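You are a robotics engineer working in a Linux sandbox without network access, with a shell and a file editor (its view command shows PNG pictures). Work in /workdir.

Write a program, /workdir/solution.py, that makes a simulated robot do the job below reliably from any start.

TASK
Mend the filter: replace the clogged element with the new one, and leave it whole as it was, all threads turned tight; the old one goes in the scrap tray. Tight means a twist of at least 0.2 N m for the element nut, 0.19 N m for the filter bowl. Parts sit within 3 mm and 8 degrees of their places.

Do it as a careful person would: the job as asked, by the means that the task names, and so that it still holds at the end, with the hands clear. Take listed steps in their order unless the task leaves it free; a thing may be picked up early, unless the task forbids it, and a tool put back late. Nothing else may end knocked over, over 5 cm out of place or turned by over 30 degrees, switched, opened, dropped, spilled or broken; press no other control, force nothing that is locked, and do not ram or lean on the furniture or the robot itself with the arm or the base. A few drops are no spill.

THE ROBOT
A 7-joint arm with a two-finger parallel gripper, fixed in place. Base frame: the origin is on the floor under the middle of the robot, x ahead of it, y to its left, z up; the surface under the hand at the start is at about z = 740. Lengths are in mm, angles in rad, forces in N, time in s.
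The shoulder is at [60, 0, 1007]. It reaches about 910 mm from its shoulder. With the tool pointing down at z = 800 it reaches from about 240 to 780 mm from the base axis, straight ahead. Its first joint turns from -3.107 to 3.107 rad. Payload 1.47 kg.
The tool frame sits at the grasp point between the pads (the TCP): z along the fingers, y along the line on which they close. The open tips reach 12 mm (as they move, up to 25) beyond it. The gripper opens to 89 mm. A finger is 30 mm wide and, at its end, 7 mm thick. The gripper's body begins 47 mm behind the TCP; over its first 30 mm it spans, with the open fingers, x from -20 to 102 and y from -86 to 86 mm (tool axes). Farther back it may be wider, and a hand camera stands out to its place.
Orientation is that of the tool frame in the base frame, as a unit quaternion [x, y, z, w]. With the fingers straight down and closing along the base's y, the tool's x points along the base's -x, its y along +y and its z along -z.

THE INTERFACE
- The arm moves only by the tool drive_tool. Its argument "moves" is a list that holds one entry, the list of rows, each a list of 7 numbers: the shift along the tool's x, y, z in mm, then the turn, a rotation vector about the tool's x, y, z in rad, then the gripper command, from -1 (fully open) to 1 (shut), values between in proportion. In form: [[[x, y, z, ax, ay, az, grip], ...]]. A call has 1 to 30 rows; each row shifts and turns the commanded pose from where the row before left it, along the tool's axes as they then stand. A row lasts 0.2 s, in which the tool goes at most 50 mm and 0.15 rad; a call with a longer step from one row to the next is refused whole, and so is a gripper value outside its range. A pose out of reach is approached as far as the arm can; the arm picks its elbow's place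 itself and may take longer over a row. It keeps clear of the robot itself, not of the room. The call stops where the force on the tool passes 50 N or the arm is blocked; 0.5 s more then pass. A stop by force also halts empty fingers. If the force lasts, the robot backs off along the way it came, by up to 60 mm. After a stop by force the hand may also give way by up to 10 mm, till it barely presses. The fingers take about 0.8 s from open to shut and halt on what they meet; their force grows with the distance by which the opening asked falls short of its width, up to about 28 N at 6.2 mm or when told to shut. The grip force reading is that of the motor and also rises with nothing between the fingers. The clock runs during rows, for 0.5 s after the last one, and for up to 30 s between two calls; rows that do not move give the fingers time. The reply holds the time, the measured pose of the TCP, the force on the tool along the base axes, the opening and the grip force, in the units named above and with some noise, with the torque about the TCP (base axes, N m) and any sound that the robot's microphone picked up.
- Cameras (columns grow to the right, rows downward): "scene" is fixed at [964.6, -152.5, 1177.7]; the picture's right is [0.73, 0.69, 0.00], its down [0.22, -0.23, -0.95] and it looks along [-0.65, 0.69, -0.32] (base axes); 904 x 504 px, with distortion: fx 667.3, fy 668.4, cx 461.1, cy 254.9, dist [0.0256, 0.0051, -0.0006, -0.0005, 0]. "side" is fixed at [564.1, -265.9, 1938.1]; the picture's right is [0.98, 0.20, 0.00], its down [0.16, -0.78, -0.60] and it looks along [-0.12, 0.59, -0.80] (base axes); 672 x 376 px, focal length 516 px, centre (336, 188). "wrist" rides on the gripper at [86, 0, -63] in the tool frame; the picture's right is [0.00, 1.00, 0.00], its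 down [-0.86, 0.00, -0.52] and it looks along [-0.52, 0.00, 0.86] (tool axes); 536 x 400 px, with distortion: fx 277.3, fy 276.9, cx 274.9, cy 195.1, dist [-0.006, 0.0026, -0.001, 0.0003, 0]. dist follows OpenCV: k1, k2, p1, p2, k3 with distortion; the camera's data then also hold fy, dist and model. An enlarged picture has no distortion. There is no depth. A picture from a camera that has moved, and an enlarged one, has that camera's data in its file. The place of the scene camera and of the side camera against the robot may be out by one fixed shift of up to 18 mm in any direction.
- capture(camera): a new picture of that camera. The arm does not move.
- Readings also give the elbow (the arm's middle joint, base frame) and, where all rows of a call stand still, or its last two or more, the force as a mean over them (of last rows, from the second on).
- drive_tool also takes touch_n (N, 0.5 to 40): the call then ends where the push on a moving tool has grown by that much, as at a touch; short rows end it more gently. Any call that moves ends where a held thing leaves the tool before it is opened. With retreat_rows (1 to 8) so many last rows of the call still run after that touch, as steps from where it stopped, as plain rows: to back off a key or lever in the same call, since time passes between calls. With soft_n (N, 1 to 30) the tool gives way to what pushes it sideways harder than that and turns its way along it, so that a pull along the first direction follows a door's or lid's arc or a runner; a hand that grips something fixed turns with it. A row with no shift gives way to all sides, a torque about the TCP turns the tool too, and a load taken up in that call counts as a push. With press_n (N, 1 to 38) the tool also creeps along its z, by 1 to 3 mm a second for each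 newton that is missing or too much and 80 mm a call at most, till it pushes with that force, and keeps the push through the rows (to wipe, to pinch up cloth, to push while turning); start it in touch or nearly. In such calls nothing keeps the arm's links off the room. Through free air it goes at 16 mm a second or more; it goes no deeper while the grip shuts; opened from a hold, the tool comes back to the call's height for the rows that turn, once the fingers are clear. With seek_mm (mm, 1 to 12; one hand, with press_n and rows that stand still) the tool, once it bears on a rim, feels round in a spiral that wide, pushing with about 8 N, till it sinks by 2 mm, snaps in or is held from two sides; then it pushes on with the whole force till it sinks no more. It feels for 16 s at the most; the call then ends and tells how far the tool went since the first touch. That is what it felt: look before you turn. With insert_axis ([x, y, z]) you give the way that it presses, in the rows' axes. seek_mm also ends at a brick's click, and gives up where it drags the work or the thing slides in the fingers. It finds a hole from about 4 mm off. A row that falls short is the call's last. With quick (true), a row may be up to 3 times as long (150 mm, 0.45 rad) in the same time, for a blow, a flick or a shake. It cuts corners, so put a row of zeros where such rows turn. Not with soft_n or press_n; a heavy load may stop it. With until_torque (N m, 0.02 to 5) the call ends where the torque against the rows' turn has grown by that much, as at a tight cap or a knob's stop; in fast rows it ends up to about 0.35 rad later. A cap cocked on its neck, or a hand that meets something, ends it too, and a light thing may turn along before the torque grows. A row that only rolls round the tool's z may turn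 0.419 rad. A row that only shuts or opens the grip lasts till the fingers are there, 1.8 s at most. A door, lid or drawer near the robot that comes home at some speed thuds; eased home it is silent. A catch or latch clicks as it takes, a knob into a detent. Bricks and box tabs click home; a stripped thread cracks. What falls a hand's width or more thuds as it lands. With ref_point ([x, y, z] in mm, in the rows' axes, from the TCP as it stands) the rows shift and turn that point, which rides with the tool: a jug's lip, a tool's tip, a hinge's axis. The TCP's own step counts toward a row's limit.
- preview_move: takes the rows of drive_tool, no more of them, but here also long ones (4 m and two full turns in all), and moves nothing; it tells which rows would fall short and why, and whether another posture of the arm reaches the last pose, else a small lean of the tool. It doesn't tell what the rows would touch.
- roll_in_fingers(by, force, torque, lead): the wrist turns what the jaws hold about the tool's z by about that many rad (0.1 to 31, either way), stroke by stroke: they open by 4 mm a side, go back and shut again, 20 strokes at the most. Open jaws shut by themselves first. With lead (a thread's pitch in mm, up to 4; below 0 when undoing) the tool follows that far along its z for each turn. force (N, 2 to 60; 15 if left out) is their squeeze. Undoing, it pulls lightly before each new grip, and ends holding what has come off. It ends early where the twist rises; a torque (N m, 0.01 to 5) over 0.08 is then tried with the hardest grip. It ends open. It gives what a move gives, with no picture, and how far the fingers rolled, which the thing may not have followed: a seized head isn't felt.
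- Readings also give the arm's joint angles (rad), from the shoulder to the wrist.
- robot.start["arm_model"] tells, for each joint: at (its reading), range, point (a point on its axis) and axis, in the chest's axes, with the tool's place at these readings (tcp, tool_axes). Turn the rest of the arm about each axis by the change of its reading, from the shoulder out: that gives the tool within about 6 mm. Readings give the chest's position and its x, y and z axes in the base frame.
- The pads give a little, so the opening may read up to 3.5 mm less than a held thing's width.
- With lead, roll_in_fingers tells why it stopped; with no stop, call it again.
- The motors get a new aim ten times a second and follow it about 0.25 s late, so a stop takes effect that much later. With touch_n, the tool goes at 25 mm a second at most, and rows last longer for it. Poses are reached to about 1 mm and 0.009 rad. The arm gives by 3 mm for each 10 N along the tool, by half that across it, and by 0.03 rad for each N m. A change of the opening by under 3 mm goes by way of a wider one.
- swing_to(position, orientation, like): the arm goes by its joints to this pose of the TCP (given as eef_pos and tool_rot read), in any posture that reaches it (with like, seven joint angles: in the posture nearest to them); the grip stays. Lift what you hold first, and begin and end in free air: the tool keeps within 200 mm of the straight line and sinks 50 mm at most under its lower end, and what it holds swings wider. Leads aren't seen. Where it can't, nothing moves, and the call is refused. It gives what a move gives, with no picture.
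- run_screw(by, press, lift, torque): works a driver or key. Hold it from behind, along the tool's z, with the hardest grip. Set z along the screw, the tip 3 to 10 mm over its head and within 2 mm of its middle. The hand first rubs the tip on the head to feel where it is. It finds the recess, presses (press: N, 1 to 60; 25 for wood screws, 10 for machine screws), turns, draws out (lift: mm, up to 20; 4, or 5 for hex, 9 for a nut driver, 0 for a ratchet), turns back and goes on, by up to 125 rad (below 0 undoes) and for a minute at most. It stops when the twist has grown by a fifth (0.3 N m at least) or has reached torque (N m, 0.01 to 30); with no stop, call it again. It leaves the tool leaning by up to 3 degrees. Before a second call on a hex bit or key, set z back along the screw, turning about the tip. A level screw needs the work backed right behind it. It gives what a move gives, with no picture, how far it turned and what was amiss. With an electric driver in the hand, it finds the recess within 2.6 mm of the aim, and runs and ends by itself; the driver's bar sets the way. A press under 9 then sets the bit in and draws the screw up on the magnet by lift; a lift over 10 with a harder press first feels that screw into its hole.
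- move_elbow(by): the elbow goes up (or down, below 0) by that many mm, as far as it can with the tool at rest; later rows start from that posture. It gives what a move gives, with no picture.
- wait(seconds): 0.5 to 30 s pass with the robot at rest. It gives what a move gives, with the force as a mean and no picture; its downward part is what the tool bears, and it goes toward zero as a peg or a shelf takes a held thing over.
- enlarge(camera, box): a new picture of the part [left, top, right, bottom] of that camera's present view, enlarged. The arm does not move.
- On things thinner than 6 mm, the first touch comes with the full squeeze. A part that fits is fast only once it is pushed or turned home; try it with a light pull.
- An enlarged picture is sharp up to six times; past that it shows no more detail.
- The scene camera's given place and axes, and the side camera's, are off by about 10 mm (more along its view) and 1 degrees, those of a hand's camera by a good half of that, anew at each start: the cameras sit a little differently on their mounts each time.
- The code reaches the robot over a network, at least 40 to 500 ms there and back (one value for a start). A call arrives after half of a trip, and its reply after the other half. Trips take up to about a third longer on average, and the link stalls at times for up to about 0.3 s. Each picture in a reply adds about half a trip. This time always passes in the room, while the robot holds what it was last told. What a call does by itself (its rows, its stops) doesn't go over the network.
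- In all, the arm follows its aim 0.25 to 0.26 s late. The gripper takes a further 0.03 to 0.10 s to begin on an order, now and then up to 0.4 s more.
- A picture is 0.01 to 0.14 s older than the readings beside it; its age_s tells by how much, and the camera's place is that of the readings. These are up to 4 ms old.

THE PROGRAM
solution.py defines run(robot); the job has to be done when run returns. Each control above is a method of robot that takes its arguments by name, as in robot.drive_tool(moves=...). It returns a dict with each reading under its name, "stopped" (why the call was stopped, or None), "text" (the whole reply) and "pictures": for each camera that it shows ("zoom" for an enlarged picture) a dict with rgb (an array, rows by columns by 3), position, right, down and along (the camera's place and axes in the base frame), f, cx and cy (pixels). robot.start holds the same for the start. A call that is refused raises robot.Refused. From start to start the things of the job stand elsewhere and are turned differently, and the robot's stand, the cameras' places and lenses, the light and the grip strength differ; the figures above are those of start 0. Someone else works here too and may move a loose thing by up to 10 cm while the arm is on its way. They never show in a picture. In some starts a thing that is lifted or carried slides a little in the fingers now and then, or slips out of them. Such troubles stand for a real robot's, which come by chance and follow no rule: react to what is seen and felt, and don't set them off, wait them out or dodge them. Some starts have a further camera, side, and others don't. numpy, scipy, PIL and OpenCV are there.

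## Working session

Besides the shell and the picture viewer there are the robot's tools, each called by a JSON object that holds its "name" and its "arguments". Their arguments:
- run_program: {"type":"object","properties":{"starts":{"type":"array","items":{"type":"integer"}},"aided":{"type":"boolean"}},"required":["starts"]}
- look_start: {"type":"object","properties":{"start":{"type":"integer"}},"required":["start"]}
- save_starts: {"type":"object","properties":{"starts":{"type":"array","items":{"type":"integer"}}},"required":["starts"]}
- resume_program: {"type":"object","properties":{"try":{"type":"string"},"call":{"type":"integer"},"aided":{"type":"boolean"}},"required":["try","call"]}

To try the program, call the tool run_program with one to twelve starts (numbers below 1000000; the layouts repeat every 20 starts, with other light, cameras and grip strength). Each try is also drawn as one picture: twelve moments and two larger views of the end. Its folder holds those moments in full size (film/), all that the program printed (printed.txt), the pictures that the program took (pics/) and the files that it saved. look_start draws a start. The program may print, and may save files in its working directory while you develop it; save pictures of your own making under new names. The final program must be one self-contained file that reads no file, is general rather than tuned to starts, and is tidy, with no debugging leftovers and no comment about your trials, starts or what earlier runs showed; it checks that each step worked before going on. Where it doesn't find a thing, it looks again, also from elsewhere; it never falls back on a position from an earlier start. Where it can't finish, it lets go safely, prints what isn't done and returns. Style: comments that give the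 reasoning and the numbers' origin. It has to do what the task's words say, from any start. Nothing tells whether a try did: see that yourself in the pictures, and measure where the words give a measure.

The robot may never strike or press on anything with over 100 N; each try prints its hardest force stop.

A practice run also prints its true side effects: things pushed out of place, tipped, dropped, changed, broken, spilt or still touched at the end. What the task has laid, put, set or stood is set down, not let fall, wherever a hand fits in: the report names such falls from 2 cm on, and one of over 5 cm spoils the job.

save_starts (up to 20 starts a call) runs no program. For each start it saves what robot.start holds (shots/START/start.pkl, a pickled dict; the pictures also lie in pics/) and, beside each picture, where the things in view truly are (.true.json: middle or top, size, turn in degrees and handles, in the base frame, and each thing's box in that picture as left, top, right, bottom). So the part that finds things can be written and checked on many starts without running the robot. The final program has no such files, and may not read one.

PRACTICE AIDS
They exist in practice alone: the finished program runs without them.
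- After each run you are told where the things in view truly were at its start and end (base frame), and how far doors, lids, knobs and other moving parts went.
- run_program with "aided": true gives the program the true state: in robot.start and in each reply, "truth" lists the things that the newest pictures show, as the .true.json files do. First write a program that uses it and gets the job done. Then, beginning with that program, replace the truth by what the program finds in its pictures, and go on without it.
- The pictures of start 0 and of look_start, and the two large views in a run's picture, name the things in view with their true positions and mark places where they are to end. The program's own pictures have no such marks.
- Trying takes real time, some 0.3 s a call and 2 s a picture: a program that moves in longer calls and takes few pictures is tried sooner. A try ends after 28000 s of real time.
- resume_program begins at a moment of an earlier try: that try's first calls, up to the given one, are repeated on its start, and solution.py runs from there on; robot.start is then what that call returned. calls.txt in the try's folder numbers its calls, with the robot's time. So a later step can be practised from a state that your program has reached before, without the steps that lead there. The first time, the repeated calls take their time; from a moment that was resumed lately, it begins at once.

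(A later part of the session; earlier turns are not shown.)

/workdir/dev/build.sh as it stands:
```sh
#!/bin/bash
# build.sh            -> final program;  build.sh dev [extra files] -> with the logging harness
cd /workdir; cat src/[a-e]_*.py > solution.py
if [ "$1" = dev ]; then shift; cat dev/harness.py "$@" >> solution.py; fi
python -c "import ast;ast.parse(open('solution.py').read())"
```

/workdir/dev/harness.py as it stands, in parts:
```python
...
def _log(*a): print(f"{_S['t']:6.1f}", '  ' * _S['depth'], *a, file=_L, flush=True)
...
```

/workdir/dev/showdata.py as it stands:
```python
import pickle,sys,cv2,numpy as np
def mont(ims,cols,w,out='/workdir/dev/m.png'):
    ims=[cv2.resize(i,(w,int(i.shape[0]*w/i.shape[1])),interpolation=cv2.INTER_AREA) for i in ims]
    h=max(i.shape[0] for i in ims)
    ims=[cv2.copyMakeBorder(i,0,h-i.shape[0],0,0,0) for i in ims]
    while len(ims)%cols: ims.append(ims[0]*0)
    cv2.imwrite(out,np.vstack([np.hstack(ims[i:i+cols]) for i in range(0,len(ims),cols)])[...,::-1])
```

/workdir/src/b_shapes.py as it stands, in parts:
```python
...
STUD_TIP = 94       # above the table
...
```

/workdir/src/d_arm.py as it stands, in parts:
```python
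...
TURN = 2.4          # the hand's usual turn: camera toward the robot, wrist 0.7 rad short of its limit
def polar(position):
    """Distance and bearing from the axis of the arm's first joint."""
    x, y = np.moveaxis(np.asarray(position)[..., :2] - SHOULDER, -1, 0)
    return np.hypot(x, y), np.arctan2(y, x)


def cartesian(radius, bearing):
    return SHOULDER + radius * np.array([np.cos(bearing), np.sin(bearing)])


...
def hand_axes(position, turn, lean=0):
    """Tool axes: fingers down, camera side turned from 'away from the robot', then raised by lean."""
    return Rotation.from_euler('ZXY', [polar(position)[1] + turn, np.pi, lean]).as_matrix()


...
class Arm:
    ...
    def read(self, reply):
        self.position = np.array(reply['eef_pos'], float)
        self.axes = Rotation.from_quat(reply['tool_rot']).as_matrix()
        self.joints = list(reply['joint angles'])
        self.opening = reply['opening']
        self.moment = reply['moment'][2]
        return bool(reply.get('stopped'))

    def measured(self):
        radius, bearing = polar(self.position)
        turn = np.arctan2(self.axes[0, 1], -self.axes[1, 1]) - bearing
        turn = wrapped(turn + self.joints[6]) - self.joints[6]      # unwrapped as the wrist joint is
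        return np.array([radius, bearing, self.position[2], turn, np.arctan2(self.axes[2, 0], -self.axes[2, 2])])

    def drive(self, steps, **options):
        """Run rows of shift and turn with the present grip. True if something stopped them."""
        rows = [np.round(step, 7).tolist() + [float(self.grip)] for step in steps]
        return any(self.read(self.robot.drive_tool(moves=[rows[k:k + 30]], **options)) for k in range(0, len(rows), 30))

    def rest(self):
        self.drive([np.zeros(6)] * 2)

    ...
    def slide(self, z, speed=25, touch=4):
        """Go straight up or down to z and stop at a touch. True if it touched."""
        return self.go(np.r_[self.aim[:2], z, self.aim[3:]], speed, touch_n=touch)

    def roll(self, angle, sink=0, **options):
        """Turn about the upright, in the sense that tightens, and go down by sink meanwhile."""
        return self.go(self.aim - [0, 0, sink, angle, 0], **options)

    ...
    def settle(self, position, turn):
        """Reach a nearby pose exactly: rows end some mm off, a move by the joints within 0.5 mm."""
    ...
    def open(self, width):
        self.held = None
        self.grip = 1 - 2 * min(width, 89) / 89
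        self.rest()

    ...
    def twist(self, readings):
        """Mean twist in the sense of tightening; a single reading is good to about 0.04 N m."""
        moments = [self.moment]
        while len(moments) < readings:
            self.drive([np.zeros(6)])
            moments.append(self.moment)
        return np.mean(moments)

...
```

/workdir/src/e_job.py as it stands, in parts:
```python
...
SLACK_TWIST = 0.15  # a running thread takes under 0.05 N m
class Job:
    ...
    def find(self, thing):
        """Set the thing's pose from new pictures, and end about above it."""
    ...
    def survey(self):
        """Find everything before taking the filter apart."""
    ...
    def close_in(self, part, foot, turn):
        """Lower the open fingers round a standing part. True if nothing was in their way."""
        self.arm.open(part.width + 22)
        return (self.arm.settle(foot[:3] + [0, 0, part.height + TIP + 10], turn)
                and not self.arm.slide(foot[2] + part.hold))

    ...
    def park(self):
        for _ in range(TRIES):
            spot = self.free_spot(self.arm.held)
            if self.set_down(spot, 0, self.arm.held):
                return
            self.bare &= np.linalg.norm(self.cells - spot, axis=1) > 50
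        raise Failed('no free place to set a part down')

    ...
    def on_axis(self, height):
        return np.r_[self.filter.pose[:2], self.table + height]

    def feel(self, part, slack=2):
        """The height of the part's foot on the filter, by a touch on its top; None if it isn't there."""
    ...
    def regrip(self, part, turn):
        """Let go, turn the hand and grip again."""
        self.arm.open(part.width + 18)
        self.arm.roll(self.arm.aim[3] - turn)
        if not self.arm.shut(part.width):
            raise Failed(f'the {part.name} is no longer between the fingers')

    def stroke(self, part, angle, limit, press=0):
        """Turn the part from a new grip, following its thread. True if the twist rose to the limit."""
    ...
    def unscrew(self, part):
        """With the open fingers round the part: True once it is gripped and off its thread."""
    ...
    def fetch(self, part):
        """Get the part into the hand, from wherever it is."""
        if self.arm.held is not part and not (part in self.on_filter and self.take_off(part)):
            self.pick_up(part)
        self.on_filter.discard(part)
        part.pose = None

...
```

```bash
cd /workdir; sed -n '175,235p;295,312p' runs/015_start17/log.txt | cut -c1-240; ls runs/015_start17; grep -E 'settle|slide' runs/015_start6/log.txt | cut -c1-200 | sed -n '25,60p'
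```

```text
 513.4  attempt(fit_on, new element)
 513.4    pick_up(new element)
 513.4      find(new element)
 520.8        agreement 0.66 #22
 520.8      find -> None pose [ 561.7  -143.49  739.8     0.22] err [ 0.7  -0.49]
 520.8      best_turn([ 561.7  -143.49  739.8     0.22], 51.50, new element) -> -0.80 
 534.5      settle([ 561.7  -143.49  812.8 ], -0.80) -> True p [ 561.7 -143.3  813.1] aimz 812.8 M 0.01 turn -0.80 tilt [3.77 2.4 ] op 51.3 F [0.4, 0.0, -0.4]
 537.0      slide(775.80) -> False p [ 562.4 -143.4  775.8] aimz 775.8 M 0.04 turn -0.80 tilt [1.02 1.72] op 51.3 F [0.0, 0.2, -1.2]
 537.0        agreement 0.59 #23
 537.0      offset_in_hand(new element, 739.80) -> [-0.4   0.52] true [-1.    1.07 -0.2 ] tilt 0
 538.7      shut(29.50) -> True p [ 562.3 -143.4  775.8] aimz 775.8 M -0.01 turn -0.80 tilt [3.77 2.41] op 29.2 F [0.06, 0.09, 0.04]
 538.7        agreement 0.57 #24
 538.7      offset_in_hand(new element, 739.80) -> [-1.01 -0.04] true [-0.49  0.15 -0.2 ] tilt 0
 538.7    lower_onto_filter(new element)
 538.7      find(filter)
 547.4        agreement 0.68 #25
 547.4      find -> None pose [581.59  35.55 739.8    1.75] err [ 0.59 -0.45]
 547.4        agreement 0.52 #26
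 547.4      offset_in_hand(new element, 864.70) -> [-2.48  0.65] true [-0.68  0.9  -0.3 ] tilt 0
 550.8      settle([581.28  35.8  877.8 ], 2.40) -> True p [581.2  36.6 878.1] aimz 877.8 M 0.0 turn 2.40 tilt [ 0.58 -4.43] op 29.2 F [0.3, 0.1, -0.6]
 555.8      slide(815.00) -> True p [581.8  35.4 855.6] aimz 855.6 M 0.01 turn 2.40 tilt [ 0.58 -4.43] op 29.2 F [-0.2, 0.41, 0.17]
 557.6      slide(877.80) -> False p [580.6  36.4 876.7] aimz 877.8 M 0.0 turn 2.40 tilt [ 0.58 -4.43] op 29.2 F [0.3, -0.5, -0.3]
 557.6    lower_onto_filter -> False 
 557.6    free_spot(new element) -> [ 595. -150.    0.] 
 557.6    set_down([ 595. -150.    0.], 0, new element)
 557.6      best_turn([ 595. -150.    0.], 45.50, new element) -> -0.60 
 570.2      slide(785.80) -> False p [ 596.1 -150.   784.7] aimz 785.8 M 0.03 turn -0.60 tilt [-1.81  0.84] op 29.2 F [-0.2, -0.1, -0.4]
 573.8      slide(767.80) -> True p [ 595.4 -149.6  775.4] aimz 775.4 M 0.0 turn -0.60 tilt [-1.81  0.84] op 29.2 F [-0.19, -0.46, 0.06]
 577.8      slide(817.80) -> False p [ 594.6 -149.7  816.8] aimz 817.8 M 0.01 turn -0.60 tilt [-1.81  0.84] op 45.5 F [0.7, -0.3, 0.0]
 577.8    set_down -> True 
 577.8    pick_up(new element)
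 577.8      find(new element)
 585.1        agreement 0.66 #27
 585.1      find -> None pose [ 595.33 -149.34  739.8    -0.04] err [ 0.33 -0.34]
 585.1      best_turn([ 595.33 -149.34  739.8    -0.04], 51.50, new element) -> -0.60 
 598.7      settle([ 595.33 -149.34  812.8 ], -0.60) -> True p [ 594.7 -149.7  813.2] aimz 812.8 M 0.01 turn -0.60 tilt [-1.81  0.84] op 51.2 F [0.1, -0.4, 0.4]
 601.2      slide(775.80) -> False p [ 596.4 -148.9  775.8] aimz 775.8 M 0.04 turn -0.60 tilt [-2.78  3.5 ] op 51.2 F [-0.3, 0.6, 0.0]
 601.2        agreement 0.60 #28
 601.2      offset_in_hand(new element, 739.80) -> [-0.05  1.28] true [-0.75  1.14 -0.2 ] tilt 0
 603.0      shut(29.50) -> True p [ 596.3 -149.   776. ] aimz 775.8 M 0.0 turn -0.60 tilt [-1.81  0.84] op 29.0 F [-0.11, -0.14, -0.15]
 603.0        agreement 0.60 #29
 603.0      offset_in_hand(new element, 740.00) -> [-0.48  0.18] true [-0.93 -0.43  0.  ] tilt 0
 603.0    lower_onto_filter(new element)
 603.0      find(filter)
 611.3        agreement 0.70 #30
 611.3      find -> None pose [581.27  35.41 739.8    1.75] err [ 0.27 -0.59]
 611.3        agreement 0.38 #31
 611.3      offset_in_hand(new element, 864.50) -> [-1.78 -0.29] true [-1.04  0.08  0.5 ] tilt 0
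 614.5      settle([581.23  35.44 877.8 ], 2.40) -> True p [581.1  34.9 877.7] aimz 877.8 M 0.01 turn 2.40 tilt [ 1.89 -0.67] op 29.0 F [0.0, -0.8, 0.2]
 619.5      slide(815.00) -> True p [581.5  35.3 856.5] aimz 856.5 M -0.02 turn 2.40 tilt [ 1.89 -0.67] op 29.0 F [-0.51, 0.11, -0.07]
 621.3      slide(877.80) -> False p [580.7  35.5 878.7] aimz 877.8 M 0.03 turn 2.40 tilt [ 1.89 -0.67] op 29.0 F [-0.1, 0.1, -0.2]
 621.3    lower_onto_filter -> False 
 621.3    free_spot(new element) -> [ 595. -150.    0.] 
 621.3    set_down([ 595. -150.    0.], 0, new element)
 621.3      best_turn([ 595. -150.    0.], 45.50, new element) -> -0.60 
 633.9      slide(785.80) -> False p [ 594.5 -149.4  784.8] aimz 785.8 M 0.02 turn -0.60 tilt [3.51 2.77] op 28.8 F [0.6, 0.2, 0.7]
 637.8      slide(767.80) -> True p [ 594.5 -149.7  775.9] aimz 775.9 M -0.02 turn -0.60 tilt [3.51 2.77] op 28.8 F [0.03, 0.07, 0.32]
 641.9      slide(817.80) -> False p [ 595.1 -150.1  817.8] aimz 817.8 M -0.02 turn -0.60 tilt [3.51 2.77] op 45.0 F [0.1, 0.0, -0.4]
 641.9    set_down -> True 
 641.9    pick_up(new element)
 641.9      find(new element)
 781.7      slide(775.80) -> False p [ 594.7 -149.9  776.5] aimz 775.8 M -0.01 turn -0.60 tilt [-0.85 -1.81] op 51.3 F [0.3, -1.5, 0.8]
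 781.7        agreement 0.60 #43
 781.7      offset_in_hand(new element, 739.80) -> [-0.85 -0.08] true [-1.15 -0.07  0.5 ] tilt 0
 783.5      shut(29.50) -> True p [ 594.7 -149.8  776.7] aimz 775.8 M -0.01 turn -0.60 tilt [ 0. -0.] op 28.8 F [-0.17, -0.11, -0.08]
 783.5        agreement 0.22 #44
 783.5      offset_in_hand(new element, 740.70) -> [0.01 0.45] true [-1.06  0.02  0.7 ] tilt 0
 783.5    lower_onto_filter(new element)
 783.5      find(filter)
 791.7        agreement 0.71 #45
 791.7      find -> None pose [581.32  35.57 739.8    1.75] err [ 0.32 -0.43]
 791.7        agreement 0.40 #46
 791.7      offset_in_hand(new element, 864.70) -> [-1.45  0.02] true [-1.74 -0.23  0.7 ] tilt 0
 794.9      settle([580.65  36.11 877.8 ], 2.40) -> True p [580.9  35.9 878.4] aimz 877.8 M 0.0 turn 2.40 tilt [-0.66 -1.89] op 28.8 F [0.9, 0.8, 0.2]
 801.6      slide(815.00) -> True p [580.3  36.6 840.8] aimz 840.8 M 0.0 turn 2.40 tilt [-2.55 -1.23] op 28.8 F [-1.64, 2.31, -0.92]
 803.8      slide(877.80) -> True p [580.4  36.7 843.1] aimz 843.1 M -0.01 turn 2.40 tilt [-1.89  0.66] op 28.8 F [-1.09, 1.86, 0.17]
 803.8    lower_onto_filter -> False 
 803.8    free_spot(new element) -> [ 595. -150.    0.] 
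 803.8    set_down([ 595. -150.    0.], 0, new element)
calls.txt
film
film.png
log.txt
ov.pkl
pics
printed.txt
solution.py
 245.0        slide(882.10) -> False p [566.7  -2.4 881.5] aimz 882.1 M -0.01 turn 2.40 tilt [0. 0.] op 14.1 F [0.1, -0.4, -0.1]
 248.9      settle([567.17  -2.6  872.1 ], 2.40) -> True p [567.2  -2.5 872. ] aimz 872.1 M 0.03 turn 2.40 tilt [0. 0.] op 48.1 F [0.4, 0.6, 0.3]
 250.8      slide(849.10) -> False p [566.7  -3.1 848.6] aimz 849.1 M -0.02 turn 2.40 tilt [0. 0.] op 48.1 F [-0.7, -0.4, 0.2]
 343.6        slide(854.80) -> False p [566.6  -1.8 850.3] aimz 854.8 M 0.0 turn 2.40 tilt [-1.87  0.72] op 26.6 F [-1.5, 3.3, 1.4]
 361.6        slide(854.30) -> False p [567.1  -2.4 849.8] aimz 854.3 M 0.03 turn 2.40 tilt [-1.86  0.72] op 26.5 F [-1.1, 1.0, 2.6]
 379.2        slide(854.50) -> False p [567.5  -2.2 850. ] aimz 854.5 M 0.0 turn 2.40 tilt [-2.59 -1.14] op 26.2 F [-0.2, 0.4, 2.3]
 398.4        slide(853.80) -> True p [567.3  -2.3 849.3] aimz 849.3 M -0.02 turn 2.40 tilt [0.72 1.86] op 26.9 F [-0.03, -0.07, 0.39]
 410.9        slide(860.30) -> True p [566.6  -2.3 855.8] aimz 855.8 M -0.01 turn -2.32 tilt [ 4.47 -0.24] op 26.1 F [0.14, -0.06, 0.08]
 424.9        settle([567.47  -2.63 882.1 ], 2.40) -> True p [566.9  -2.2 881.7] aimz 882.1 M 0.0 turn 2.40 tilt [8.91 0.8 ] op 14.1 F [-0.5, 0.6, 0.0]
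 429.6        slide(858.10) -> True p [567.6  -2.2 868.2] aimz 868.2 M 0.0 turn 2.40 tilt [8.91 0.8 ] op 14.1 F [0.03, 0.08, 0.32]
 431.2        slide(882.10) -> False p [567.8  -2.4 881.8] aimz 882.1 M -0.03 turn 2.40 tilt [0.73 1.86] op 14.1 F [-0.3, -0.7, 0.1]
 435.1      settle([567.47  -2.63 878.2 ], 2.40) -> True p [567.1  -2.8 877.9] aimz 878.2 M -0.01 turn 2.40 tilt [0. 0.] op 47.8 F [-0.5, -0.5, -0.6]
 437.0      slide(855.20) -> False p [567.4  -2.3 854.8] aimz 855.2 M 0.01 turn 2.40 tilt [-1.86  0.73] op 47.8 F [0.0, -0.6, -0.3]
 443.7        slide(859.50) -> False p [567.6  -2.5 860.1] aimz 859.5 M 0.02 turn 2.40 tilt [0.73 1.86] op 27.1 F [-0.7, -1.0, -0.1]
 445.2      slide(870.90) -> False p [567.7  -2.1 870. ] aimz 870.9 M -0.01 turn 2.40 tilt [0.73 1.86] op 27.1 F [-0.3, -0.6, 0.2]
 458.5      slide(776.90) -> False p [ 565.8 -184.8  777.5] aimz 776.9 M -0.03 turn -0.60 tilt [0.92 1.78] op 27.1 F [0.3, 0.4, 0.3]
 462.4      slide(758.90) -> True p [ 564.7 -185.1  767. ] aimz 767.0 M -0.02 turn -0.60 tilt [0.92 1.78] op 27.1 F [-0.24, 0.23, 0.19]
 466.1      slide(794.90) -> False p [ 564.5 -185.2  795.5] aimz 794.9 M 0.01 turn -0.60 tilt [0.92 1.78] op 42.0 F [0.4, -0.9, -0.5]
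 481.2        settle([567.6   -2.48 863.9 ], 2.40) -> True p [567.5  -2.4 863.5] aimz 863.9 M -0.04 turn 2.40 tilt [0.73 1.86] op 14.0 F [-0.6, -0.1, -0.2]
 486.2        slide(843.10) -> True p [568.   -2.1 847.3] aimz 847.3 M -0.01 turn 2.40 tilt [0.73 1.86] op 14.0 F [-0.03, 0.28, 0.07]
 488.0        slide(863.90) -> False p [567.4  -2.3 863.8] aimz 863.9 M 0.03 turn 2.40 tilt [3.32 2.99] op 14.0 F [-0.1, 0.1, 0.4]
 491.8      settle([567.6   -2.48 857.3 ], 2.40) -> True p [567.5  -2.4 856.6] aimz 857.3 M -0.01 turn 2.40 tilt [0.73 1.86] op 51.8 F [0.3, -0.1, 0.0]
 494.3      slide(820.30) -> False p [566.7  -1.7 820.2] aimz 820.3 M 0.01 turn 2.40 tilt [3.32 2.99] op 51.8 F [0.0, 0.7, 0.5]
 501.9      slide(879.90) -> True p [567.2  -1.8 849. ] aimz 849.0 M 0.01 turn 2.40 tilt [-1.13  2.59] op 29.1 F [-2.31, 1.25, -0.04]
 513.4        settle([567.35  -2.55 863.9 ], 2.40) -> True p [566.7  -2.4 863.5] aimz 863.9 M -0.01 turn 2.40 tilt [-1.13  2.59] op 13.8 F [0.0, 0.6, 0.2]
 518.2        slide(843.10) -> True p [568.4  -2.7 847.2] aimz 847.2 M -0.02 turn 2.40 tilt [-1.13  2.59] op 14.0 F [-0.16, 0.1, 0.31]
 520.0        slide(863.90) -> False p [568.   -2.6 863.4] aimz 863.9 M -0.01 turn 2.40 tilt [-1.13  2.59] op 14.0 F [1.5, -0.3, 0.7]
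 524.2      settle([567.35  -2.55 857.2 ], 2.40) -> True p [567.1  -2.7 857.3] aimz 857.2 M -0.01 turn 2.40 tilt [-1.13  2.59] op 51.1 F [0.6, 0.0, -1.1]
 526.8      slide(820.20) -> False p [567.6  -2.4 820.7] aimz 820.2 M 0.0 turn 2.40 tilt [-1.13  2.59] op 51.1 F [-1.1, 0.5, 0.1]
 534.0      slide(879.90) -> False p [567.5  -3.  881.1] aimz 879.9 M 0.0 turn 2.40 tilt [0.73 1.86] op 29.6 F [-0.5, 0.2, 0.0]
 546.8      slide(789.90) -> False p [523.5 337.4 790.5] aimz 789.9 M -0.01 turn 2.40 tilt [-0.11 -2.  ] op 29.6 F [-0.3, -0.2, 0.1]
 550.4      slide(771.90) -> True p [523.5 336.8 780.5] aimz 780.5 M 0.01 turn 2.40 tilt [-0.11 -2.  ] op 29.6 F [-0.3, -0.08, 0.3]
 554.6      slide(821.90) -> False p [522.8 336.8 821.3] aimz 821.9 M 0.01 turn 2.40 tilt [-0.11 -2.  ] op 45.5 F [-0.8, 0.4, 0.3]
 573.0      settle([375.95 190.24 812.9 ], -0.60) -> True p [375.8 189.8 813. ] aimz 812.9 M -0.03 turn -0.60 tilt [-3.94  2.11] op 51.5 F [-0.1, 0.6, 0.3]
 575.5      slide(775.90) -> False p [375.8 190.3 775.6] aimz 775.9 M 0.03 turn -0.60 tilt [-3.94  2.12] op 51.5 F [-0.9, 0.3, 0.0]
 590.2      settle([566.89  -2.56 877.9 ], 2.40) -> True p [567.5  -2.4 877.7] aimz 877.9 M 0.0 turn 2.40 tilt [-3.72  1.46] op 29.6 F [0.7, 0.3, 0.3]
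```

```bash
cd /workdir; grep -n -E 'attempt|offset_in_hand|lower_onto|!!|set_down ->|take_off|screw_home|tighten|feel' runs/015_start0/log.txt | cut -c1-200; cat runs/015_start0/printed.txt
```

```text
16:  43.6    feel(filter bowl) -> 33.70 
35:  61.5  attempt(remove, filter bowl)
36:  61.5    take_off(filter bowl)
43:  79.3      feel(filter bowl) -> 34.20 
72: 213.6      feel(filter bowl) -> 40.10 
79: 229.9    take_off -> True 
86: 248.7    set_down -> True 
87: 248.7  attempt(remove, element nut)
88: 248.7    take_off(element nut)
95: 269.0      feel(element nut) -> 82.60 
130: 450.0      feel(element nut) -> 88.60 
137: 464.8    take_off -> True 
144: 485.6    set_down -> True 
145: 485.6  attempt(discard, clogged element)
146: 485.6    take_off(clogged element)
153: 508.1      feel(clogged element) -> 44.40 
158: 523.0    take_off -> True 
167: 548.3    set_down -> True 
168: 548.3  attempt(fit_on, new element)
177: 569.9      offset_in_hand(new element, 739.70) -> [-0.68 -0.27] true [ 1.49 -0.2   1.2 ] tilt 0
180: 572.2      offset_in_hand(new element, 741.10) -> [ 0.75 -0.19] true [ 1.28 -0.28  1.1 ] tilt 0
181: 572.2    lower_onto_filter(new element)
186: 578.4      offset_in_hand(new element, 862.80) -> [ 0.58 -0.08] true [ 1.13 -0.07  0.8 ] tilt 0
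190: 591.3    lower_onto_filter -> False 
197: 610.6    set_down -> True 
206: 630.9      offset_in_hand(new element, 739.70) -> [-0.71 -0.89] true [ 1.46 -1.21  0.2 ] tilt 0
209: 633.2      offset_in_hand(new element, 740.20) -> [-0.29  0.43] true [1.09 0.29 0.2 ] tilt 0
210: 633.2    lower_onto_filter(new element)
215: 639.9      offset_in_hand(new element, 864.40) -> [-0.63 -0.11] true [0.51 0.17 0.4 ] tilt 0
219: 654.3    lower_onto_filter -> False 
226: 673.7    set_down -> True 
235: 694.3      offset_in_hand(new element, 739.70) -> [-0.2  -0.67] true [ 1.74 -0.92 -0.7 ] tilt 0
238: 696.8      offset_in_hand(new element, 739.40) -> [-1.27  0.25] true [ 0.99 -0.26 -0.6 ] tilt 0
239: 696.8    lower_onto_filter(new element)
244: 703.6      offset_in_hand(new element, 864.20) -> [-0.77 -0.25] true [ 1.66 -0.14 -0.8 ] tilt 0
247: 720.8    lower_onto_filter -> True 
251: 734.9    feel(new element) -> 44.60 
252: 736.6  attempt(fit_on, element nut)
261: 757.7      offset_in_hand(element nut, 739.70) -> [0.3  0.46] true [-0.44  0.11 -0.2 ] tilt 0
264: 760.0      offset_in_hand(element nut, 739.30) -> [-0.77  0.1 ] true [-0.35  0.16 -1.2 ] tilt 2
265: 760.0    lower_onto_filter(element nut)
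270: 768.6      offset_in_hand(element nut, 873.50) -> [-2.69 -0.57] true [-0.25 -0.34 -1.  ] tilt 2
274: 778.7    lower_onto_filter -> False 
281: 799.7    set_down -> True 
290: 824.6      offset_in_hand(element nut, 739.70) -> [ 0.34 -1.14] true [-0.74 -1.62  0.29] tilt 0
293: 826.9      offset_in_hand(element nut, 739.90) -> [-2.   -0.07] true [-0.85  0.49 -1.6 ] tilt 1
294: 826.9    lower_onto_filter(element nut)
299: 835.5      offset_in_hand(element nut, 874.30) -> [-3.85 -0.75] true [-1.61 -0.32 -1.2 ] tilt 1
303: 845.5    lower_onto_filter -> False 
310: 866.9    set_down -> True 
319: 891.9      offset_in_hand(element nut, 739.70) -> [0.6  0.14] true [-0.15  0.3   0.3 ] tilt 0
322: 894.8      offset_in_hand(element nut, 739.90) -> [ 0.31 -0.13] true [-0.15  0.3  -0.6 ] tilt 2
323: 894.8    lower_onto_filter(element nut)
328: 903.3      offset_in_hand(element nut, 872.80) -> [-2.13 -0.61] true [-0.67  0.04 -0.7 ] tilt 2
329: 903.3    lower_onto_filter -> False 
336: 924.3    set_down -> True 
345: 949.3      offset_in_hand(element nut, 739.70) -> [ 0.29 -0.45] true [-0.54 -0.25  0.6 ] tilt 0
348: 951.7      offset_in_hand(element nut, 740.10) -> [-0.68  0.26] true [-0.49 -0.34 -1.4 ] tilt 2
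349: 951.7    lower_onto_filter(element nut)
354: 960.3      offset_in_hand(element nut, 874.60) -> [-2.75 -0.85] true [-0.39 -0.1  -0.9 ] tilt 2
355: 960.3    lower_onto_filter -> False 
362: 981.2    set_down -> True 
371:1006.1      offset_in_hand(element nut, 739.70) -> [-0.88 -0.  ] true [-1.08 -0.43 -0.1 ] tilt 0
374:1008.5      offset_in_hand(element nut, 739.30) -> [-1.69  0.33] true [-1.2   0.47 -1.2 ] tilt 2
375:1008.5    lower_onto_filter(element nut)
380:1017.0      offset_in_hand(element nut, 872.80) -> [-3.54 -0.14] true [-1.11 -0.01 -1.7 ] tilt 2
383:1027.8    lower_onto_filter -> True 
384:1027.8    screw_home(element nut)
388:1039.9      feel(element nut) -> 88.30 
408:1177.8        !! drive_tool stopped in row 3: the torque grew by the amount asked; the commanded pose is now the measured one []
410:1179.1    screw_home -> True 
414:1196.3    feel(element nut) -> 82.60 
415:1196.3    tighten(element nut)
443:1386.8    tighten -> True 
444:1389.7  attempt(fit_on, filter bowl)
453:1409.6      offset_in_hand(filter bowl, 739.70) -> [-3.46  0.66] true [-30.34  43.39  -0.92] tilt 0
463:1432.0      offset_in_hand(filter bowl, 739.70) -> [-0.17  1.26] true [ 0.18 -0.07  0.1 ] tilt 0
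466:1434.4      offset_in_hand(filter bowl, 740.30) -> [-0.12  0.83] true [-0.01 -0.24  0.3 ] tilt 0
467:1434.4    lower_onto_filter(filter bowl)
472:1441.3      offset_in_hand(filter bowl, 853.60) -> [-1.06  0.03] true [0.03 0.74 0.6 ] tilt 0
475:1458.1    lower_onto_filter -> True 
476:1458.1    screw_home(filter bowl)
480:1470.4      feel(filter bowl) -> 40.20 
492:1543.8        !! drive_tool stopped in row 30: the torque grew by the amount asked; the commanded pose is now the measured one []
494:1545.1    screw_home -> True 
498:1562.0    feel(filter bowl) -> 34.10 
499:1562.0    tighten(filter bowl)
511:1626.7    tighten -> True 
element nut: tight at 0.24 N m
filter bowl: tight at 0.48 N m
the filter is mended
```

```bash
cd /workdir; grep -l 'left the tool' runs/*/log.txt runs/*/calls.txt runs/*/printed.txt 2>/dev/null; ls runs | sed 's/.*_start//' | sort -n | uniq -c | tr '\n' ' '; for s in 6 14; do echo == $s; grep -n -E 'attempt|offset_in_hand|!!' runs/015_start$s/log.txt | cut -c1-170; done
```

```text
runs/015_start18/log.txt
runs/015_start3/log.txt
      5 0       1 1       2 2       4 3       1 4       8 6       7 14       4 17       3 18 == 6
35:  54.7  attempt(remove, filter bowl)
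87: 228.0  attempt(remove, element nut)
125: 407.0        !! drive_tool stopped in row 2: the torque grew by the amount asked; the commanded pose is now the measured one []
150: 466.1  attempt(discard, clogged element)
184: 554.6  attempt(fit_on, new element)
193: 575.5      offset_in_hand(new element, 739.90) -> [-0.44 -0.26] true [-0.77 -0.62 -0.4 ] tilt 0
196: 577.6      offset_in_hand(new element, 739.60) -> [-1.24  0.11] true [-0.81  0.38 -0.4 ] tilt 0
202: 586.5      offset_in_hand(new element, 863.90) -> [-1.48 -0.25] true [-0.39 -0.62 -0.1 ] tilt 1
210: 616.9  attempt(fit_on, element nut)
219: 637.4      offset_in_hand(element nut, 739.90) -> [0.74 0.75] true [-0.77  0.62  0.1 ] tilt 0
222: 639.4      offset_in_hand(element nut, 739.80) -> [-0.83  0.1 ] true [-0.32 -0.17 -1.7 ] tilt 1
228: 648.0      offset_in_hand(element nut, 873.80) -> [-2.04  0.07] true [ 0.03  0.23 -0.7 ] tilt 1
256: 802.5        !! drive_tool stopped in row 3: the torque grew by the amount asked; the commanded pose is now the measured one []
293:1003.4  attempt(fit_on, filter bowl)
302:1019.9      offset_in_hand(filter bowl, 739.90) -> [ 0.71 -0.67] true [ 1.16 -0.9   0.3 ] tilt 0
305:1021.9      offset_in_hand(filter bowl, 739.90) -> [ 0.68 -0.29] true [ 0.47 -0.38 -0.1 ] tilt 0
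311:1026.3      offset_in_hand(filter bowl, 851.00) -> [ 0.83 -0.64] true [ 1.22 -0.13 -0.  ] tilt 0
331:1123.8        !! drive_tool stopped in row 3: the torque grew by the amount asked; the commanded pose is now the measured one []
== 14
35:  45.5  attempt(remove, filter bowl)
61: 149.4        !! drive_tool stopped in row 3: the torque grew by the amount asked; the commanded pose is now the measured one []
90: 220.0  attempt(remove, element nut)
136: 397.9  attempt(discard, clogged element)
159: 448.1  attempt(fit_on, new element)
168: 471.4      offset_in_hand(new element, 739.90) -> [-0.36 -0.28] true [-0.67 -0.25 -0.4 ] tilt 0
171: 472.9      offset_in_hand(new element, 739.80) -> [-0.8  -0.67] true [-0.67 -0.25 -0.2 ] tilt 0
177: 483.4      offset_in_hand(new element, 863.90) -> [-1.97 -0.64] true [-0.19 -0.49 -0.1 ] tilt 0
185: 510.2  attempt(fit_on, element nut)
194: 528.8      offset_in_hand(element nut, 739.90) -> [ 0.72 -0.23] true [-0.19 -0.12  0.4 ] tilt 0
197: 530.3      offset_in_hand(element nut, 740.00) -> [-0.09  0.42] true [-0.19 -0.12 -0.5 ] tilt 1
203: 538.0      offset_in_hand(element nut, 873.10) -> [-1.39 -0.31] true [-0.06 -0.01 -0.4 ] tilt 1
231: 679.0        !! drive_tool stopped in row 3: the torque grew by the amount asked; the commanded pose is now the measured one []
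269: 857.9  attempt(fit_on, filter bowl)
278: 874.6      offset_in_hand(filter bowl, 739.90) -> [0.76 0.4 ] true [ 1.14  0.88 -0.4 ] tilt 0
281: 876.1      offset_in_hand(filter bowl, 739.90) -> [ 0.76 -0.37] true [ 1.12 -0.32 -0.1 ] tilt 0
287: 880.1      offset_in_hand(filter bowl, 851.20) -> [ 0.15 -0.32] true [ 1.59  0.87 -0.79] tilt 1
307: 966.8        !! drive_tool stopped in row 30: the torque grew by the amount asked; the commanded pose is now the measured one []
```

```bash
cd /workdir; sed -n '181,190p;210,219p;239,247p;265,274p;294,303p;349,355p;375,383p' runs/015_start0/log.txt | grep -E 'settle|slide|find ->' | cut -c1-240; sed -n '415,443p' runs/015_start0/log.txt | cut -c1-200; cat dev/x1.py; grep -n -E 'lower_onto_filter\(element nut' runs/015_start6/calls.txt | head -2; sed -n '1,12p' runs/015_start6/calls.txt | cut -c1-200; wc -l runs/015_start6/calls.txt
```

```text
 578.4      find -> None pose [308.43 389.26 739.7    2.95] err [1.43 0.26]
 582.8      settle([307.77 389.08 877.7 ], 2.40) -> True p [307.9 389.1 877.3] aimz 877.7 M 0.01 turn 2.40 tilt [-1.72 -2.24] op 29.0 F [0.8, 0.0, -0.6]
 589.0      slide(814.90) -> True p [308.  389.4 849.7] aimz 849.7 M 0.03 turn 2.40 tilt [-1.72 -2.24] op 29.0 F [0.5, 0.68, -0.73]
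 591.3      slide(877.70) -> False p [307.4 389.9 877.8] aimz 877.7 M -0.01 turn 2.40 tilt [-1.72 -2.24] op 29.0 F [-0.3, -0.6, -0.2]
 639.9      find -> None pose [308.31 389.24 739.7    2.95] err [1.31 0.24]
 644.3      settle([307.62 389.06 877.7 ], 2.40) -> True p [307.7 389.4 877.8] aimz 877.7 M 0.01 turn 2.40 tilt [ 2.24 -1.72] op 29.1 F [-0.7, 0.2, -1.5]
 651.6      slide(814.90) -> True p [307.4 389.3 840. ] aimz 840.0 M -0.01 turn 2.40 tilt [1.98 0.26] op 29.1 F [0.02, 0.36, 0.02]
 654.3      slide(877.70) -> False p [305.9 388.8 877.1] aimz 877.7 M -0.01 turn 2.40 tilt [ 2.24 -1.72] op 29.1 F [-0.2, 0.9, 0.7]
 703.6      find -> None pose [308.35 389.37 739.7    2.95] err [1.35 0.37]
 708.1      settle([308.16 389.32 877.7 ], 2.40) -> True p [308.3 389.  877.5] aimz 877.7 M -0.03 turn 2.40 tilt [-1.72 -2.24] op 30.2 F [0.0, 0.0, -0.6]
 719.1      slide(814.90) -> True p [308.  389.7 819.1] aimz 819.1 M -0.03 turn 2.40 tilt [-1.72 -2.24] op 30.2 F [-0.31, -0.01, 0.38]
 768.6      find -> None pose [308.28 389.35 739.7    2.95] err [1.28 0.35]
 773.3      settle([308.57 389.43 868.7 ], 2.40) -> True p [309.  389.9 868.5] aimz 868.7 M -0.02 turn 2.40 tilt [ 0.26 -1.98] op 25.8 F [-0.3, 0.4, -0.5]
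 777.2      slide(849.90) -> True p [309.  389.3 859.5] aimz 859.5 M -0.01 turn 2.40 tilt [-1.72 -2.24] op 25.8 F [-0.42, -0.03, 0.19]
 778.7      slide(868.70) -> False p [310.  390.6 868.8] aimz 868.7 M 0.01 turn 2.40 tilt [ 0.26 -1.98] op 25.8 F [0.2, -0.1, -0.1]
 835.5      find -> None pose [308.37 389.07 739.7    2.95] err [1.37 0.07]
 840.2      settle([308.7  389.16 868.7 ], 2.40) -> True p [308.3 389.1 868.7] aimz 868.7 M 0.0 turn 2.40 tilt [-1.72 -2.25] op 25.7 F [-0.9, 0.5, -0.1]
 844.0      slide(849.90) -> True p [309.4 389.  859.5] aimz 859.5 M -0.04 turn 2.40 tilt [-1.98 -0.26] op 25.7 F [-0.24, -0.02, 0.27]
 845.5      slide(868.70) -> False p [309.4 389.  868.5] aimz 868.7 M 0.02 turn 2.40 tilt [-1.98 -0.26] op 25.7 F [-0.2, -0.1, -0.5]
 960.3      find -> None pose [308.3  389.17 739.7    2.95] err [1.3  0.17]
1017.0      find -> None pose [308.35 389.5  739.7    2.95] err [1.35 0.5 ]
1021.8      settle([307.5  389.27 868.7 ], 2.40) -> True p [307.7 388.8 868.8] aimz 868.7 M -0.01 turn 2.40 tilt [-2.25  1.72] op 26.4 F [0.0, 0.5, 1.1]
1026.1      slide(849.90) -> True p [307.  388.4 856.8] aimz 856.8 M -0.01 turn 2.40 tilt [-4.23  1.46] op 26.4 F [-0.71, 0.56, 0.32]
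1196.3    tighten(element nut)
1200.6      settle([308.35 389.5  871.9 ], 2.40) -> True p [308.5 389.6 872.2] aimz 871.9 M 0.0 turn 2.40 tilt [1.45 4.23] op 47.8 F [0.2, 0.5, -0.2]
1202.7      slide(848.90) -> False p [308.3 389.6 848.3] aimz 848.9 M -0.02 turn 2.40 tilt [1.45 4.23] op 47.8 F [0.1, -0.3, 0.2]
1210.5      twist(8) -> 0.01 
1212.2      shut(26) -> True p [308.3 389.8 848.4] aimz 848.9 M 0.03 turn 2.40 tilt [1.45 4.23] op 26.7 F [0.17, -0.26, -0.04]
1219.0      twist(6) -> 0.06 
1227.1      twist(6) -> 0.06 
1236.6      twist(6) -> 0.10 
1243.4      twist(6) -> 0.11 
1250.3      twist(6) -> 0.13 
1257.1      twist(6) -> 0.13 
1263.9      twist(6) -> 0.12 
1271.1      twist(6) -> 0.20 
1277.9      twist(6) -> 0.20 
1284.7      twist(6) -> 0.25 
1292.0      twist(6) -> 0.21 
1298.8      twist(6) -> 0.20 
1305.8      twist(6) -> 0.18 
1312.7      twist(6) -> 0.13 
1321.5      twist(6) -> 0.11 
1333.6      twist(6) -> 0.08 
1340.4      twist(6) -> 0.15 
1347.3      twist(6) -> 0.21 
1354.1      twist(6) -> 0.20 
1361.0      twist(6) -> 0.16 
1367.9      twist(6) -> 0.21 
1374.7      twist(6) -> 0.11 
1381.6      twist(6) -> 0.06 
1386.8    tighten -> True 

def _experiment(robot):
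    job = Job(robot); arm = job.arm; T = _S['truth']
    for t in robot.start['truth']: pass
    h = T['filter head']; job.filter.pose = np.r_[h['centre'][:2], 740, np.radians(h['yaw'])]
    pull = h['centre'][0] > 560
    for _, pose in job.sightings(job.filter):
        views = []
        for turn, shift in ((TURN, (0, 50, 0)), (TURN, (20, -50, 0)), (0.6, (0, 0, 0)), (-1.2, (0, 0, 0))):
            job.go_above(pose[:3] + hand_axes(pose, turn) @ shift, turn, height=205)
            views.append(arm.look_closely(placed(np.vstack([PLATE, BOWL + [0, 0, 34]]), pose)))
        if job.calibrate(views, pose): break
    def st(tag, pic=True):
        if pic: robot.capture(camera='scene')
        b = T['filter bowl']; _log(tag, 'p', arm.position, f'turn {arm.turn:.2f} M {arm.moment} F', _S['F'], 'op', arm.opening, 'bowl', b['centre'], b['yaw'], b['tilt'], 'head', T['filter head']['centre'][:2], T['filter head']['yaw'])
    part = job.bowl; foot = 34.2
    job.go_above(job.filter.pose); job.close_in(part, job.on_axis(foot), TURN)
    rise = 4.8 / 2 / np.pi * 2
    for k in range(6):
        arm.open(54); arm.move(job.on_axis(foot + part.hold), -TURN); arm.shut(34); st('grip')
        if k < 3:
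            arm.move(job.on_axis(foot + part.hold + rise), TURN); foot += rise; st('stroke')
            continue
        if pull: arm.drive([[0, 0, -1.5, 0, 0, 0], np.zeros(6), np.zeros(6)])
        for i in range(16):
            arm.drive([[0, 0, -0.1 / np.pi, 0, 0, -0.1]] * 3 + [np.zeros(6)] * 2); st('  step', i % 4 == 3)
        z = arm.position[2]; r = arm.slide(z + 4, speed=3, touch=4); st(f'pull {r}')
        if not r:
            arm.slide(job.table + 40 + part.hold - 3, speed=4, touch=2); st('back')
        foot = 40
1 0.2 s capture
2 6.8 s drive_tool
3 7.1 s capture
4 9.8 s drive_tool
5 11.1 s drive_tool
6 11.4 s capture
7 11.9 s enlarge
8 13.6 s drive_tool
9 13.8 s capture
10 14.3 s enlarge
11 18.3 s drive_tool
12 18.5 s capture
646 runs/015_start6/calls.txt
```

```bash
cd /workdir; ls runs/015_start3/film runs/015_start3/pics | head -40; sed -n '1,20p' runs/015_start3/printed.txt; python - <<'E'
import json,glob
f=sorted(glob.glob('/workdir/shots/3/*.true.json'))
print(f)
print(open(f[0]).read()[:2500])
E
```

```text
runs/015_start3/film:
00_0s.png
01_18s.png
02_54s.png
03_82s.png
04_111s.png
05_164s.png
06_205s.png
07_289s.png
08_360s.png
09_448s.png
10_599s.png
11_643s.png

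runs/015_start3/pics:
000_scene.json
000_scene.png
000_side.json
000_side.png
000_wrist.json
000_wrist.png
001_scene.json
001_scene.png
004_wrist.json
004_wrist.png
007_wrist.json
007_wrist.png
008_zoom.json
008_zoom.png
011_wrist.json
011_wrist.png
012_zoom.json
012_zoom.png
014_wrist.json
014_wrist.png
015_zoom.json
015_zoom.png
018_wrist.json
018_wrist.png
019_zoom.json
the new element slipped out of the fingers
stopped: the new element was not found. Not done: fit the new element; tighten the element nut; tighten the filter bowl
[]Traceback (most recent call last):
  File "<stdin>", line 4, in <module>
IndexError: list index out of range
```

```bash
cd /workdir; cat dev/mont.py dev/ov.py; ls runs/015_start18/pics | grep png | tr '\n' ' '; echo; ls runs/015_start3/pics | grep png | tail -32 | tr '\n' ' '; ls shots/3 shots/3/pics
```

```text
import sys,cv2,numpy as np
# usage: mont.py out cols width files...
out,cols,w=sys.argv[1],int(sys.argv[2]),int(sys.argv[3])
ims=[]
for f in sys.argv[4:]:
    im=cv2.imread(f); im=cv2.resize(im,(w,int(im.shape[0]*w/im.shape[1])),interpolation=cv2.INTER_AREA)
    cv2.putText(im,f.split('/')[-1][:-4] if len(set(x.split('/')[1] for x in sys.argv[4:]))==1 else f.split('/')[1]+' '+f.split('/')[-1][:-4],(3,14),0,0.45,(0,255,255),1); ims.append(im)
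h=max(i.shape[0] for i in ims)
ims=[cv2.copyMakeBorder(i,0,h-i.shape[0],0,0,0) for i in ims]
while len(ims)%cols: ims.append(ims[0]*0)
cv2.imwrite(out,np.vstack([np.hstack(ims[i:i+cols]) for i in range(0,len(ims),cols)]))
import sys,pickle,cv2; sys.path.insert(0,'/workdir/dev')
from showdata import mont
O=pickle.load(open(sys.argv[1]+'/ov.pkl','rb')); idx=[int(x) for x in sys.argv[4:]] or range(len(O))
mont([cv2.imdecode(O[i],1)[...,::-1] for i in idx],int(sys.argv[2]),int(sys.argv[3]))
000_scene.png 000_side.png 000_wrist.png 001_scene.png 004_wrist.png 007_wrist.png 008_zoom.png 011_wrist.png 012_zoom.png 014_wrist.png 015_zoom.png 018_wrist.png 019_zoom.png 029_scene.png 032_wrist.png 033_zoom.png 035_scene.png 038_wrist.png 040_zoom.png 043_wrist.png 044_zoom.png 045_scene.png 047_wrist.png 048_zoom.png 114_zoom.png 117_wrist.png 118_zoom.png 119_scene.png 121_wrist.png 122_zoom.png 163_zoom.png 165_wrist.png 166_scene.png 167_side.png 169_wrist.png 171_wrist.png 172_zoom.png 174_wrist.png 177_wrist.png 178_zoom.png 180_wrist.png 182_wrist.png 184_wrist.png 187_wrist.png 189_wrist.png 191_wrist.png 193_wrist.png 195_wrist.png 198_wrist.png 200_wrist.png 202_wrist.png 204_wrist.png 206_wrist.png 209_wrist.png 
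320_wrist.png 322_wrist.png 323_zoom.png 325_wrist.png 327_wrist.png 330_wrist.png 332_wrist.png 333_zoom.png 335_wrist.png 337_wrist.png 339_wrist.png 340_zoom.png 342_wrist.png 344_wrist.png 346_wrist.png 348_wrist.png 350_wrist.png 352_wrist.png 355_wrist.png 357_wrist.png 359_wrist.png 360_zoom.png 362_wrist.png 364_wrist.png 366_wrist.png 368_wrist.png 370_wrist.png 372_wrist.png 375_wrist.png 377_wrist.png 378_zoom.png 380_wrist.png shots/3:
pics
start.pkl

shots/3/pics:
000_scene.json
000_scene.png
000_scene.true.json
000_side.json
000_side.png
000_side.true.json
000_wrist.json
000_wrist.png
000_wrist.true.json
```

```bash
cd /workdir; python dev/mont.py dev/m.png 3 536 runs/015_start18/pics/{163_zoom,165_wrist,177_wrist}.png runs/015_start3/pics/{322_wrist,323_zoom,325_wrist}.png
```

```text
(no output)
```

View /workdir/dev/m.png

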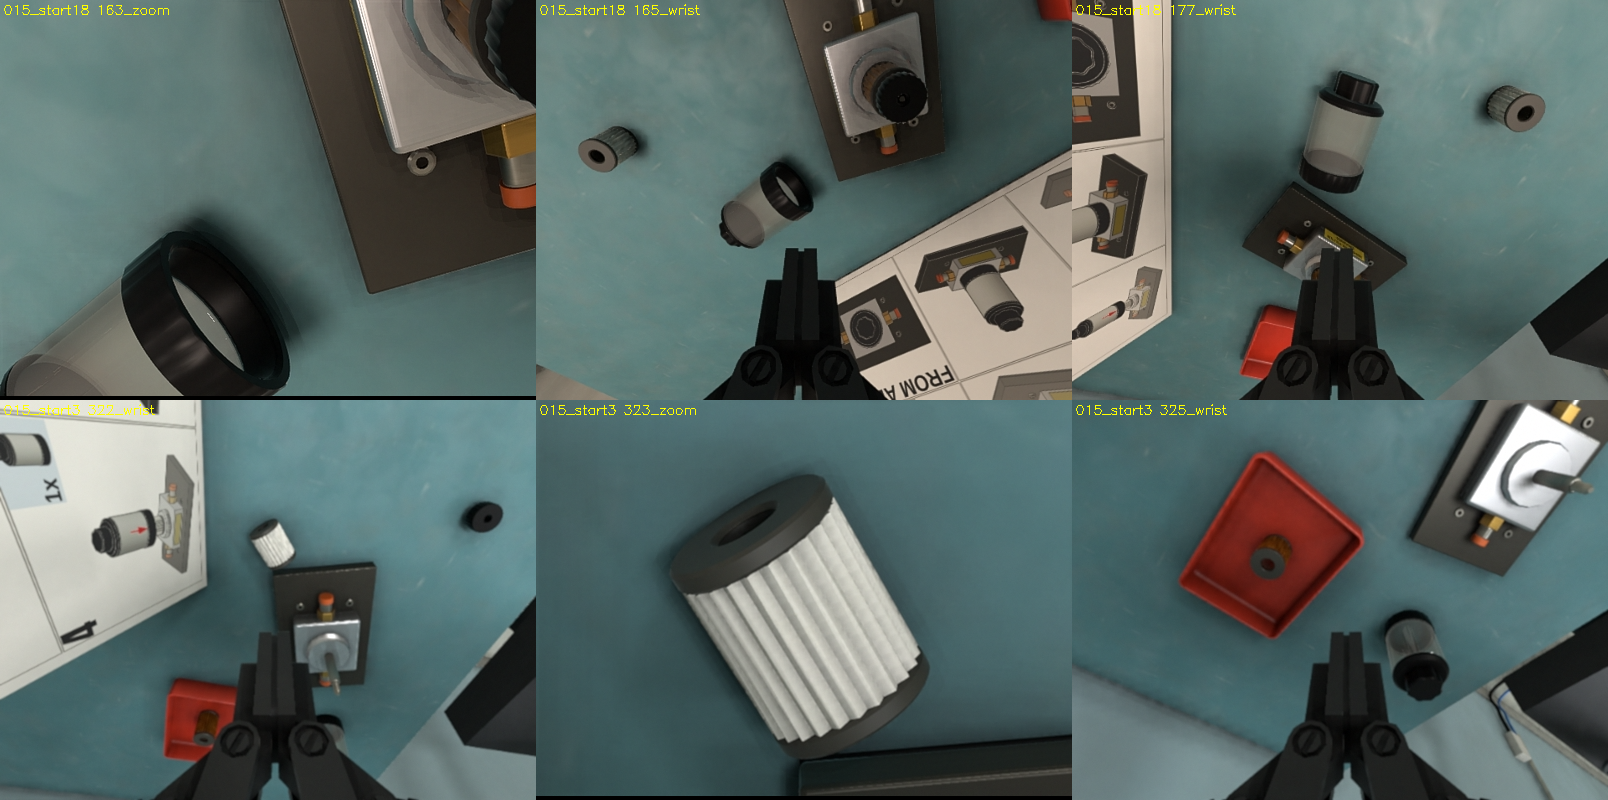

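```bash
cd /workdir; cat > dev/x2.py <<'E'

import os
def _experiment(robot):
    job = Job(robot); arm = job.arm; T = _S['truth']
    h = [t for t in robot.start['truth'] if t['name'] == 'filter head'][0]
    mode = min((((308, 389), 'seek'), ((567, -2), 'torque'), ((581, 36), 'seek')), key=lambda m: np.hypot(*(np.array(m[0]) - h['centre'][:2])))
    mode = mode[1] if np.hypot(*(np.array(mode[0]) - h['centre'][:2])) < 6 else 'torque2'
    _log('MODE', mode, os.getcwd())
    def st(tag, part):
        robot.capture(camera='wrist'); b = T[part.name]
        _log('ST', tag, 'p', arm.position, f'M {arm.moment} F', _S['F'], 'op', arm.opening, b['centre'], b['yaw'], b['tilt'], 'head', T['filter head']['centre'][:2], T['filter head']['yaw'])
    def seeks(part, offs):
        for off in offs:
            start = job.on_axis(STUD_TIP + 8 + part.hold)
            arm.settle(start + np.r_[off, 0], TURN)
            z = job.table + part.entry + part.hold
            arm.slide(z - 5, speed=8, touch=3); st(f'touch {off} above {arm.position[2] - z:.1f}', part)
            for k in range(3):
                arm.drive([np.zeros(6)] * 3, press_n=8, seek_mm=6); st(f'seek above {arm.position[2] - z:.1f}', part)
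                arm.aim = arm.measured()
                if arm.position[2] < z + 2.5: break
            arm.rest(); st('rest', part)
            for k in range(4):
                if not arm.slide(start[2], touch=8): break
                st('caught', part)
                if part.pitch: job.unscrew(part); arm.held = part
    job.survey()
    offs = [(0, 0), (2.5, 0), (0, -3.5), (-3.5, 3.5)]
    job.fetch(job.bowl)
    if mode == 'seek': seeks(job.bowl, offs)
    job.park()
    if mode == 'seek':
        job.fetch(job.nut); seeks(job.nut, offs); job.park()
        job.fetch(job.old); seeks(job.old, offs); job.park()
        return
    part = job.nut
    for r in range(380, 680, 40):
        for lean in (-0.55, 1.05):
            for turn in (0, 0.6):
                pos = np.r_[cartesian(r, polar(arm.position)[1]), 771]; ax = hand_axes(pos, turn, lean)
                here = np.r_[cartesian(r, polar(arm.position)[1]), 900]; a0 = hand_axes(here, turn)
                rows = [np.r_[arm.axes.T @ (here - arm.position), 0, 0, arm.aim[3] - turn, -1], np.r_[0, 0, 0, 0, lean, 0, -1], np.r_[ax.T @ (pos - here), 0, 0, 0, -1]]
                _log('PV', r, lean, turn, robot._r.preview_move(moves=[[x.tolist() for x in rows]])['text'][:200].replace('\n', ' | '))
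    job.find(job.filter); job.close_in(part, job.on_axis(job.feel(part)), TURN); st('initial', part)
    def steps(sense, n, size=0.06):
        job.regrip(part, sense * TURN)
        for k in range(n):
            arm.roll(sense * size); st(f'step {k} twist {arm.twist(5):.3f}', part)
    steps(-1, 14)
    job.stroke(part, -2, 1); st('loosened', part)
    job.stroke(part, 2 * TURN, SLACK_TWIST); st('snug', part)
    steps(1, 30)
    for k in range(2):
        job.regrip(part, TURN); arm.roll(2 * TURN); st('fast stroke', part)
    job.regrip(part, TURN); arm.drive([[0, 0, 0, 0, 0, 0.41]] * 11 + [np.zeros(6)] * 2, quick=True); arm.aim[3] -= 4.51; st('quick stroke', part)
    steps(-1, 22)
E
dev/build.sh dev dev/x2.py
```

```text
(no output)
```

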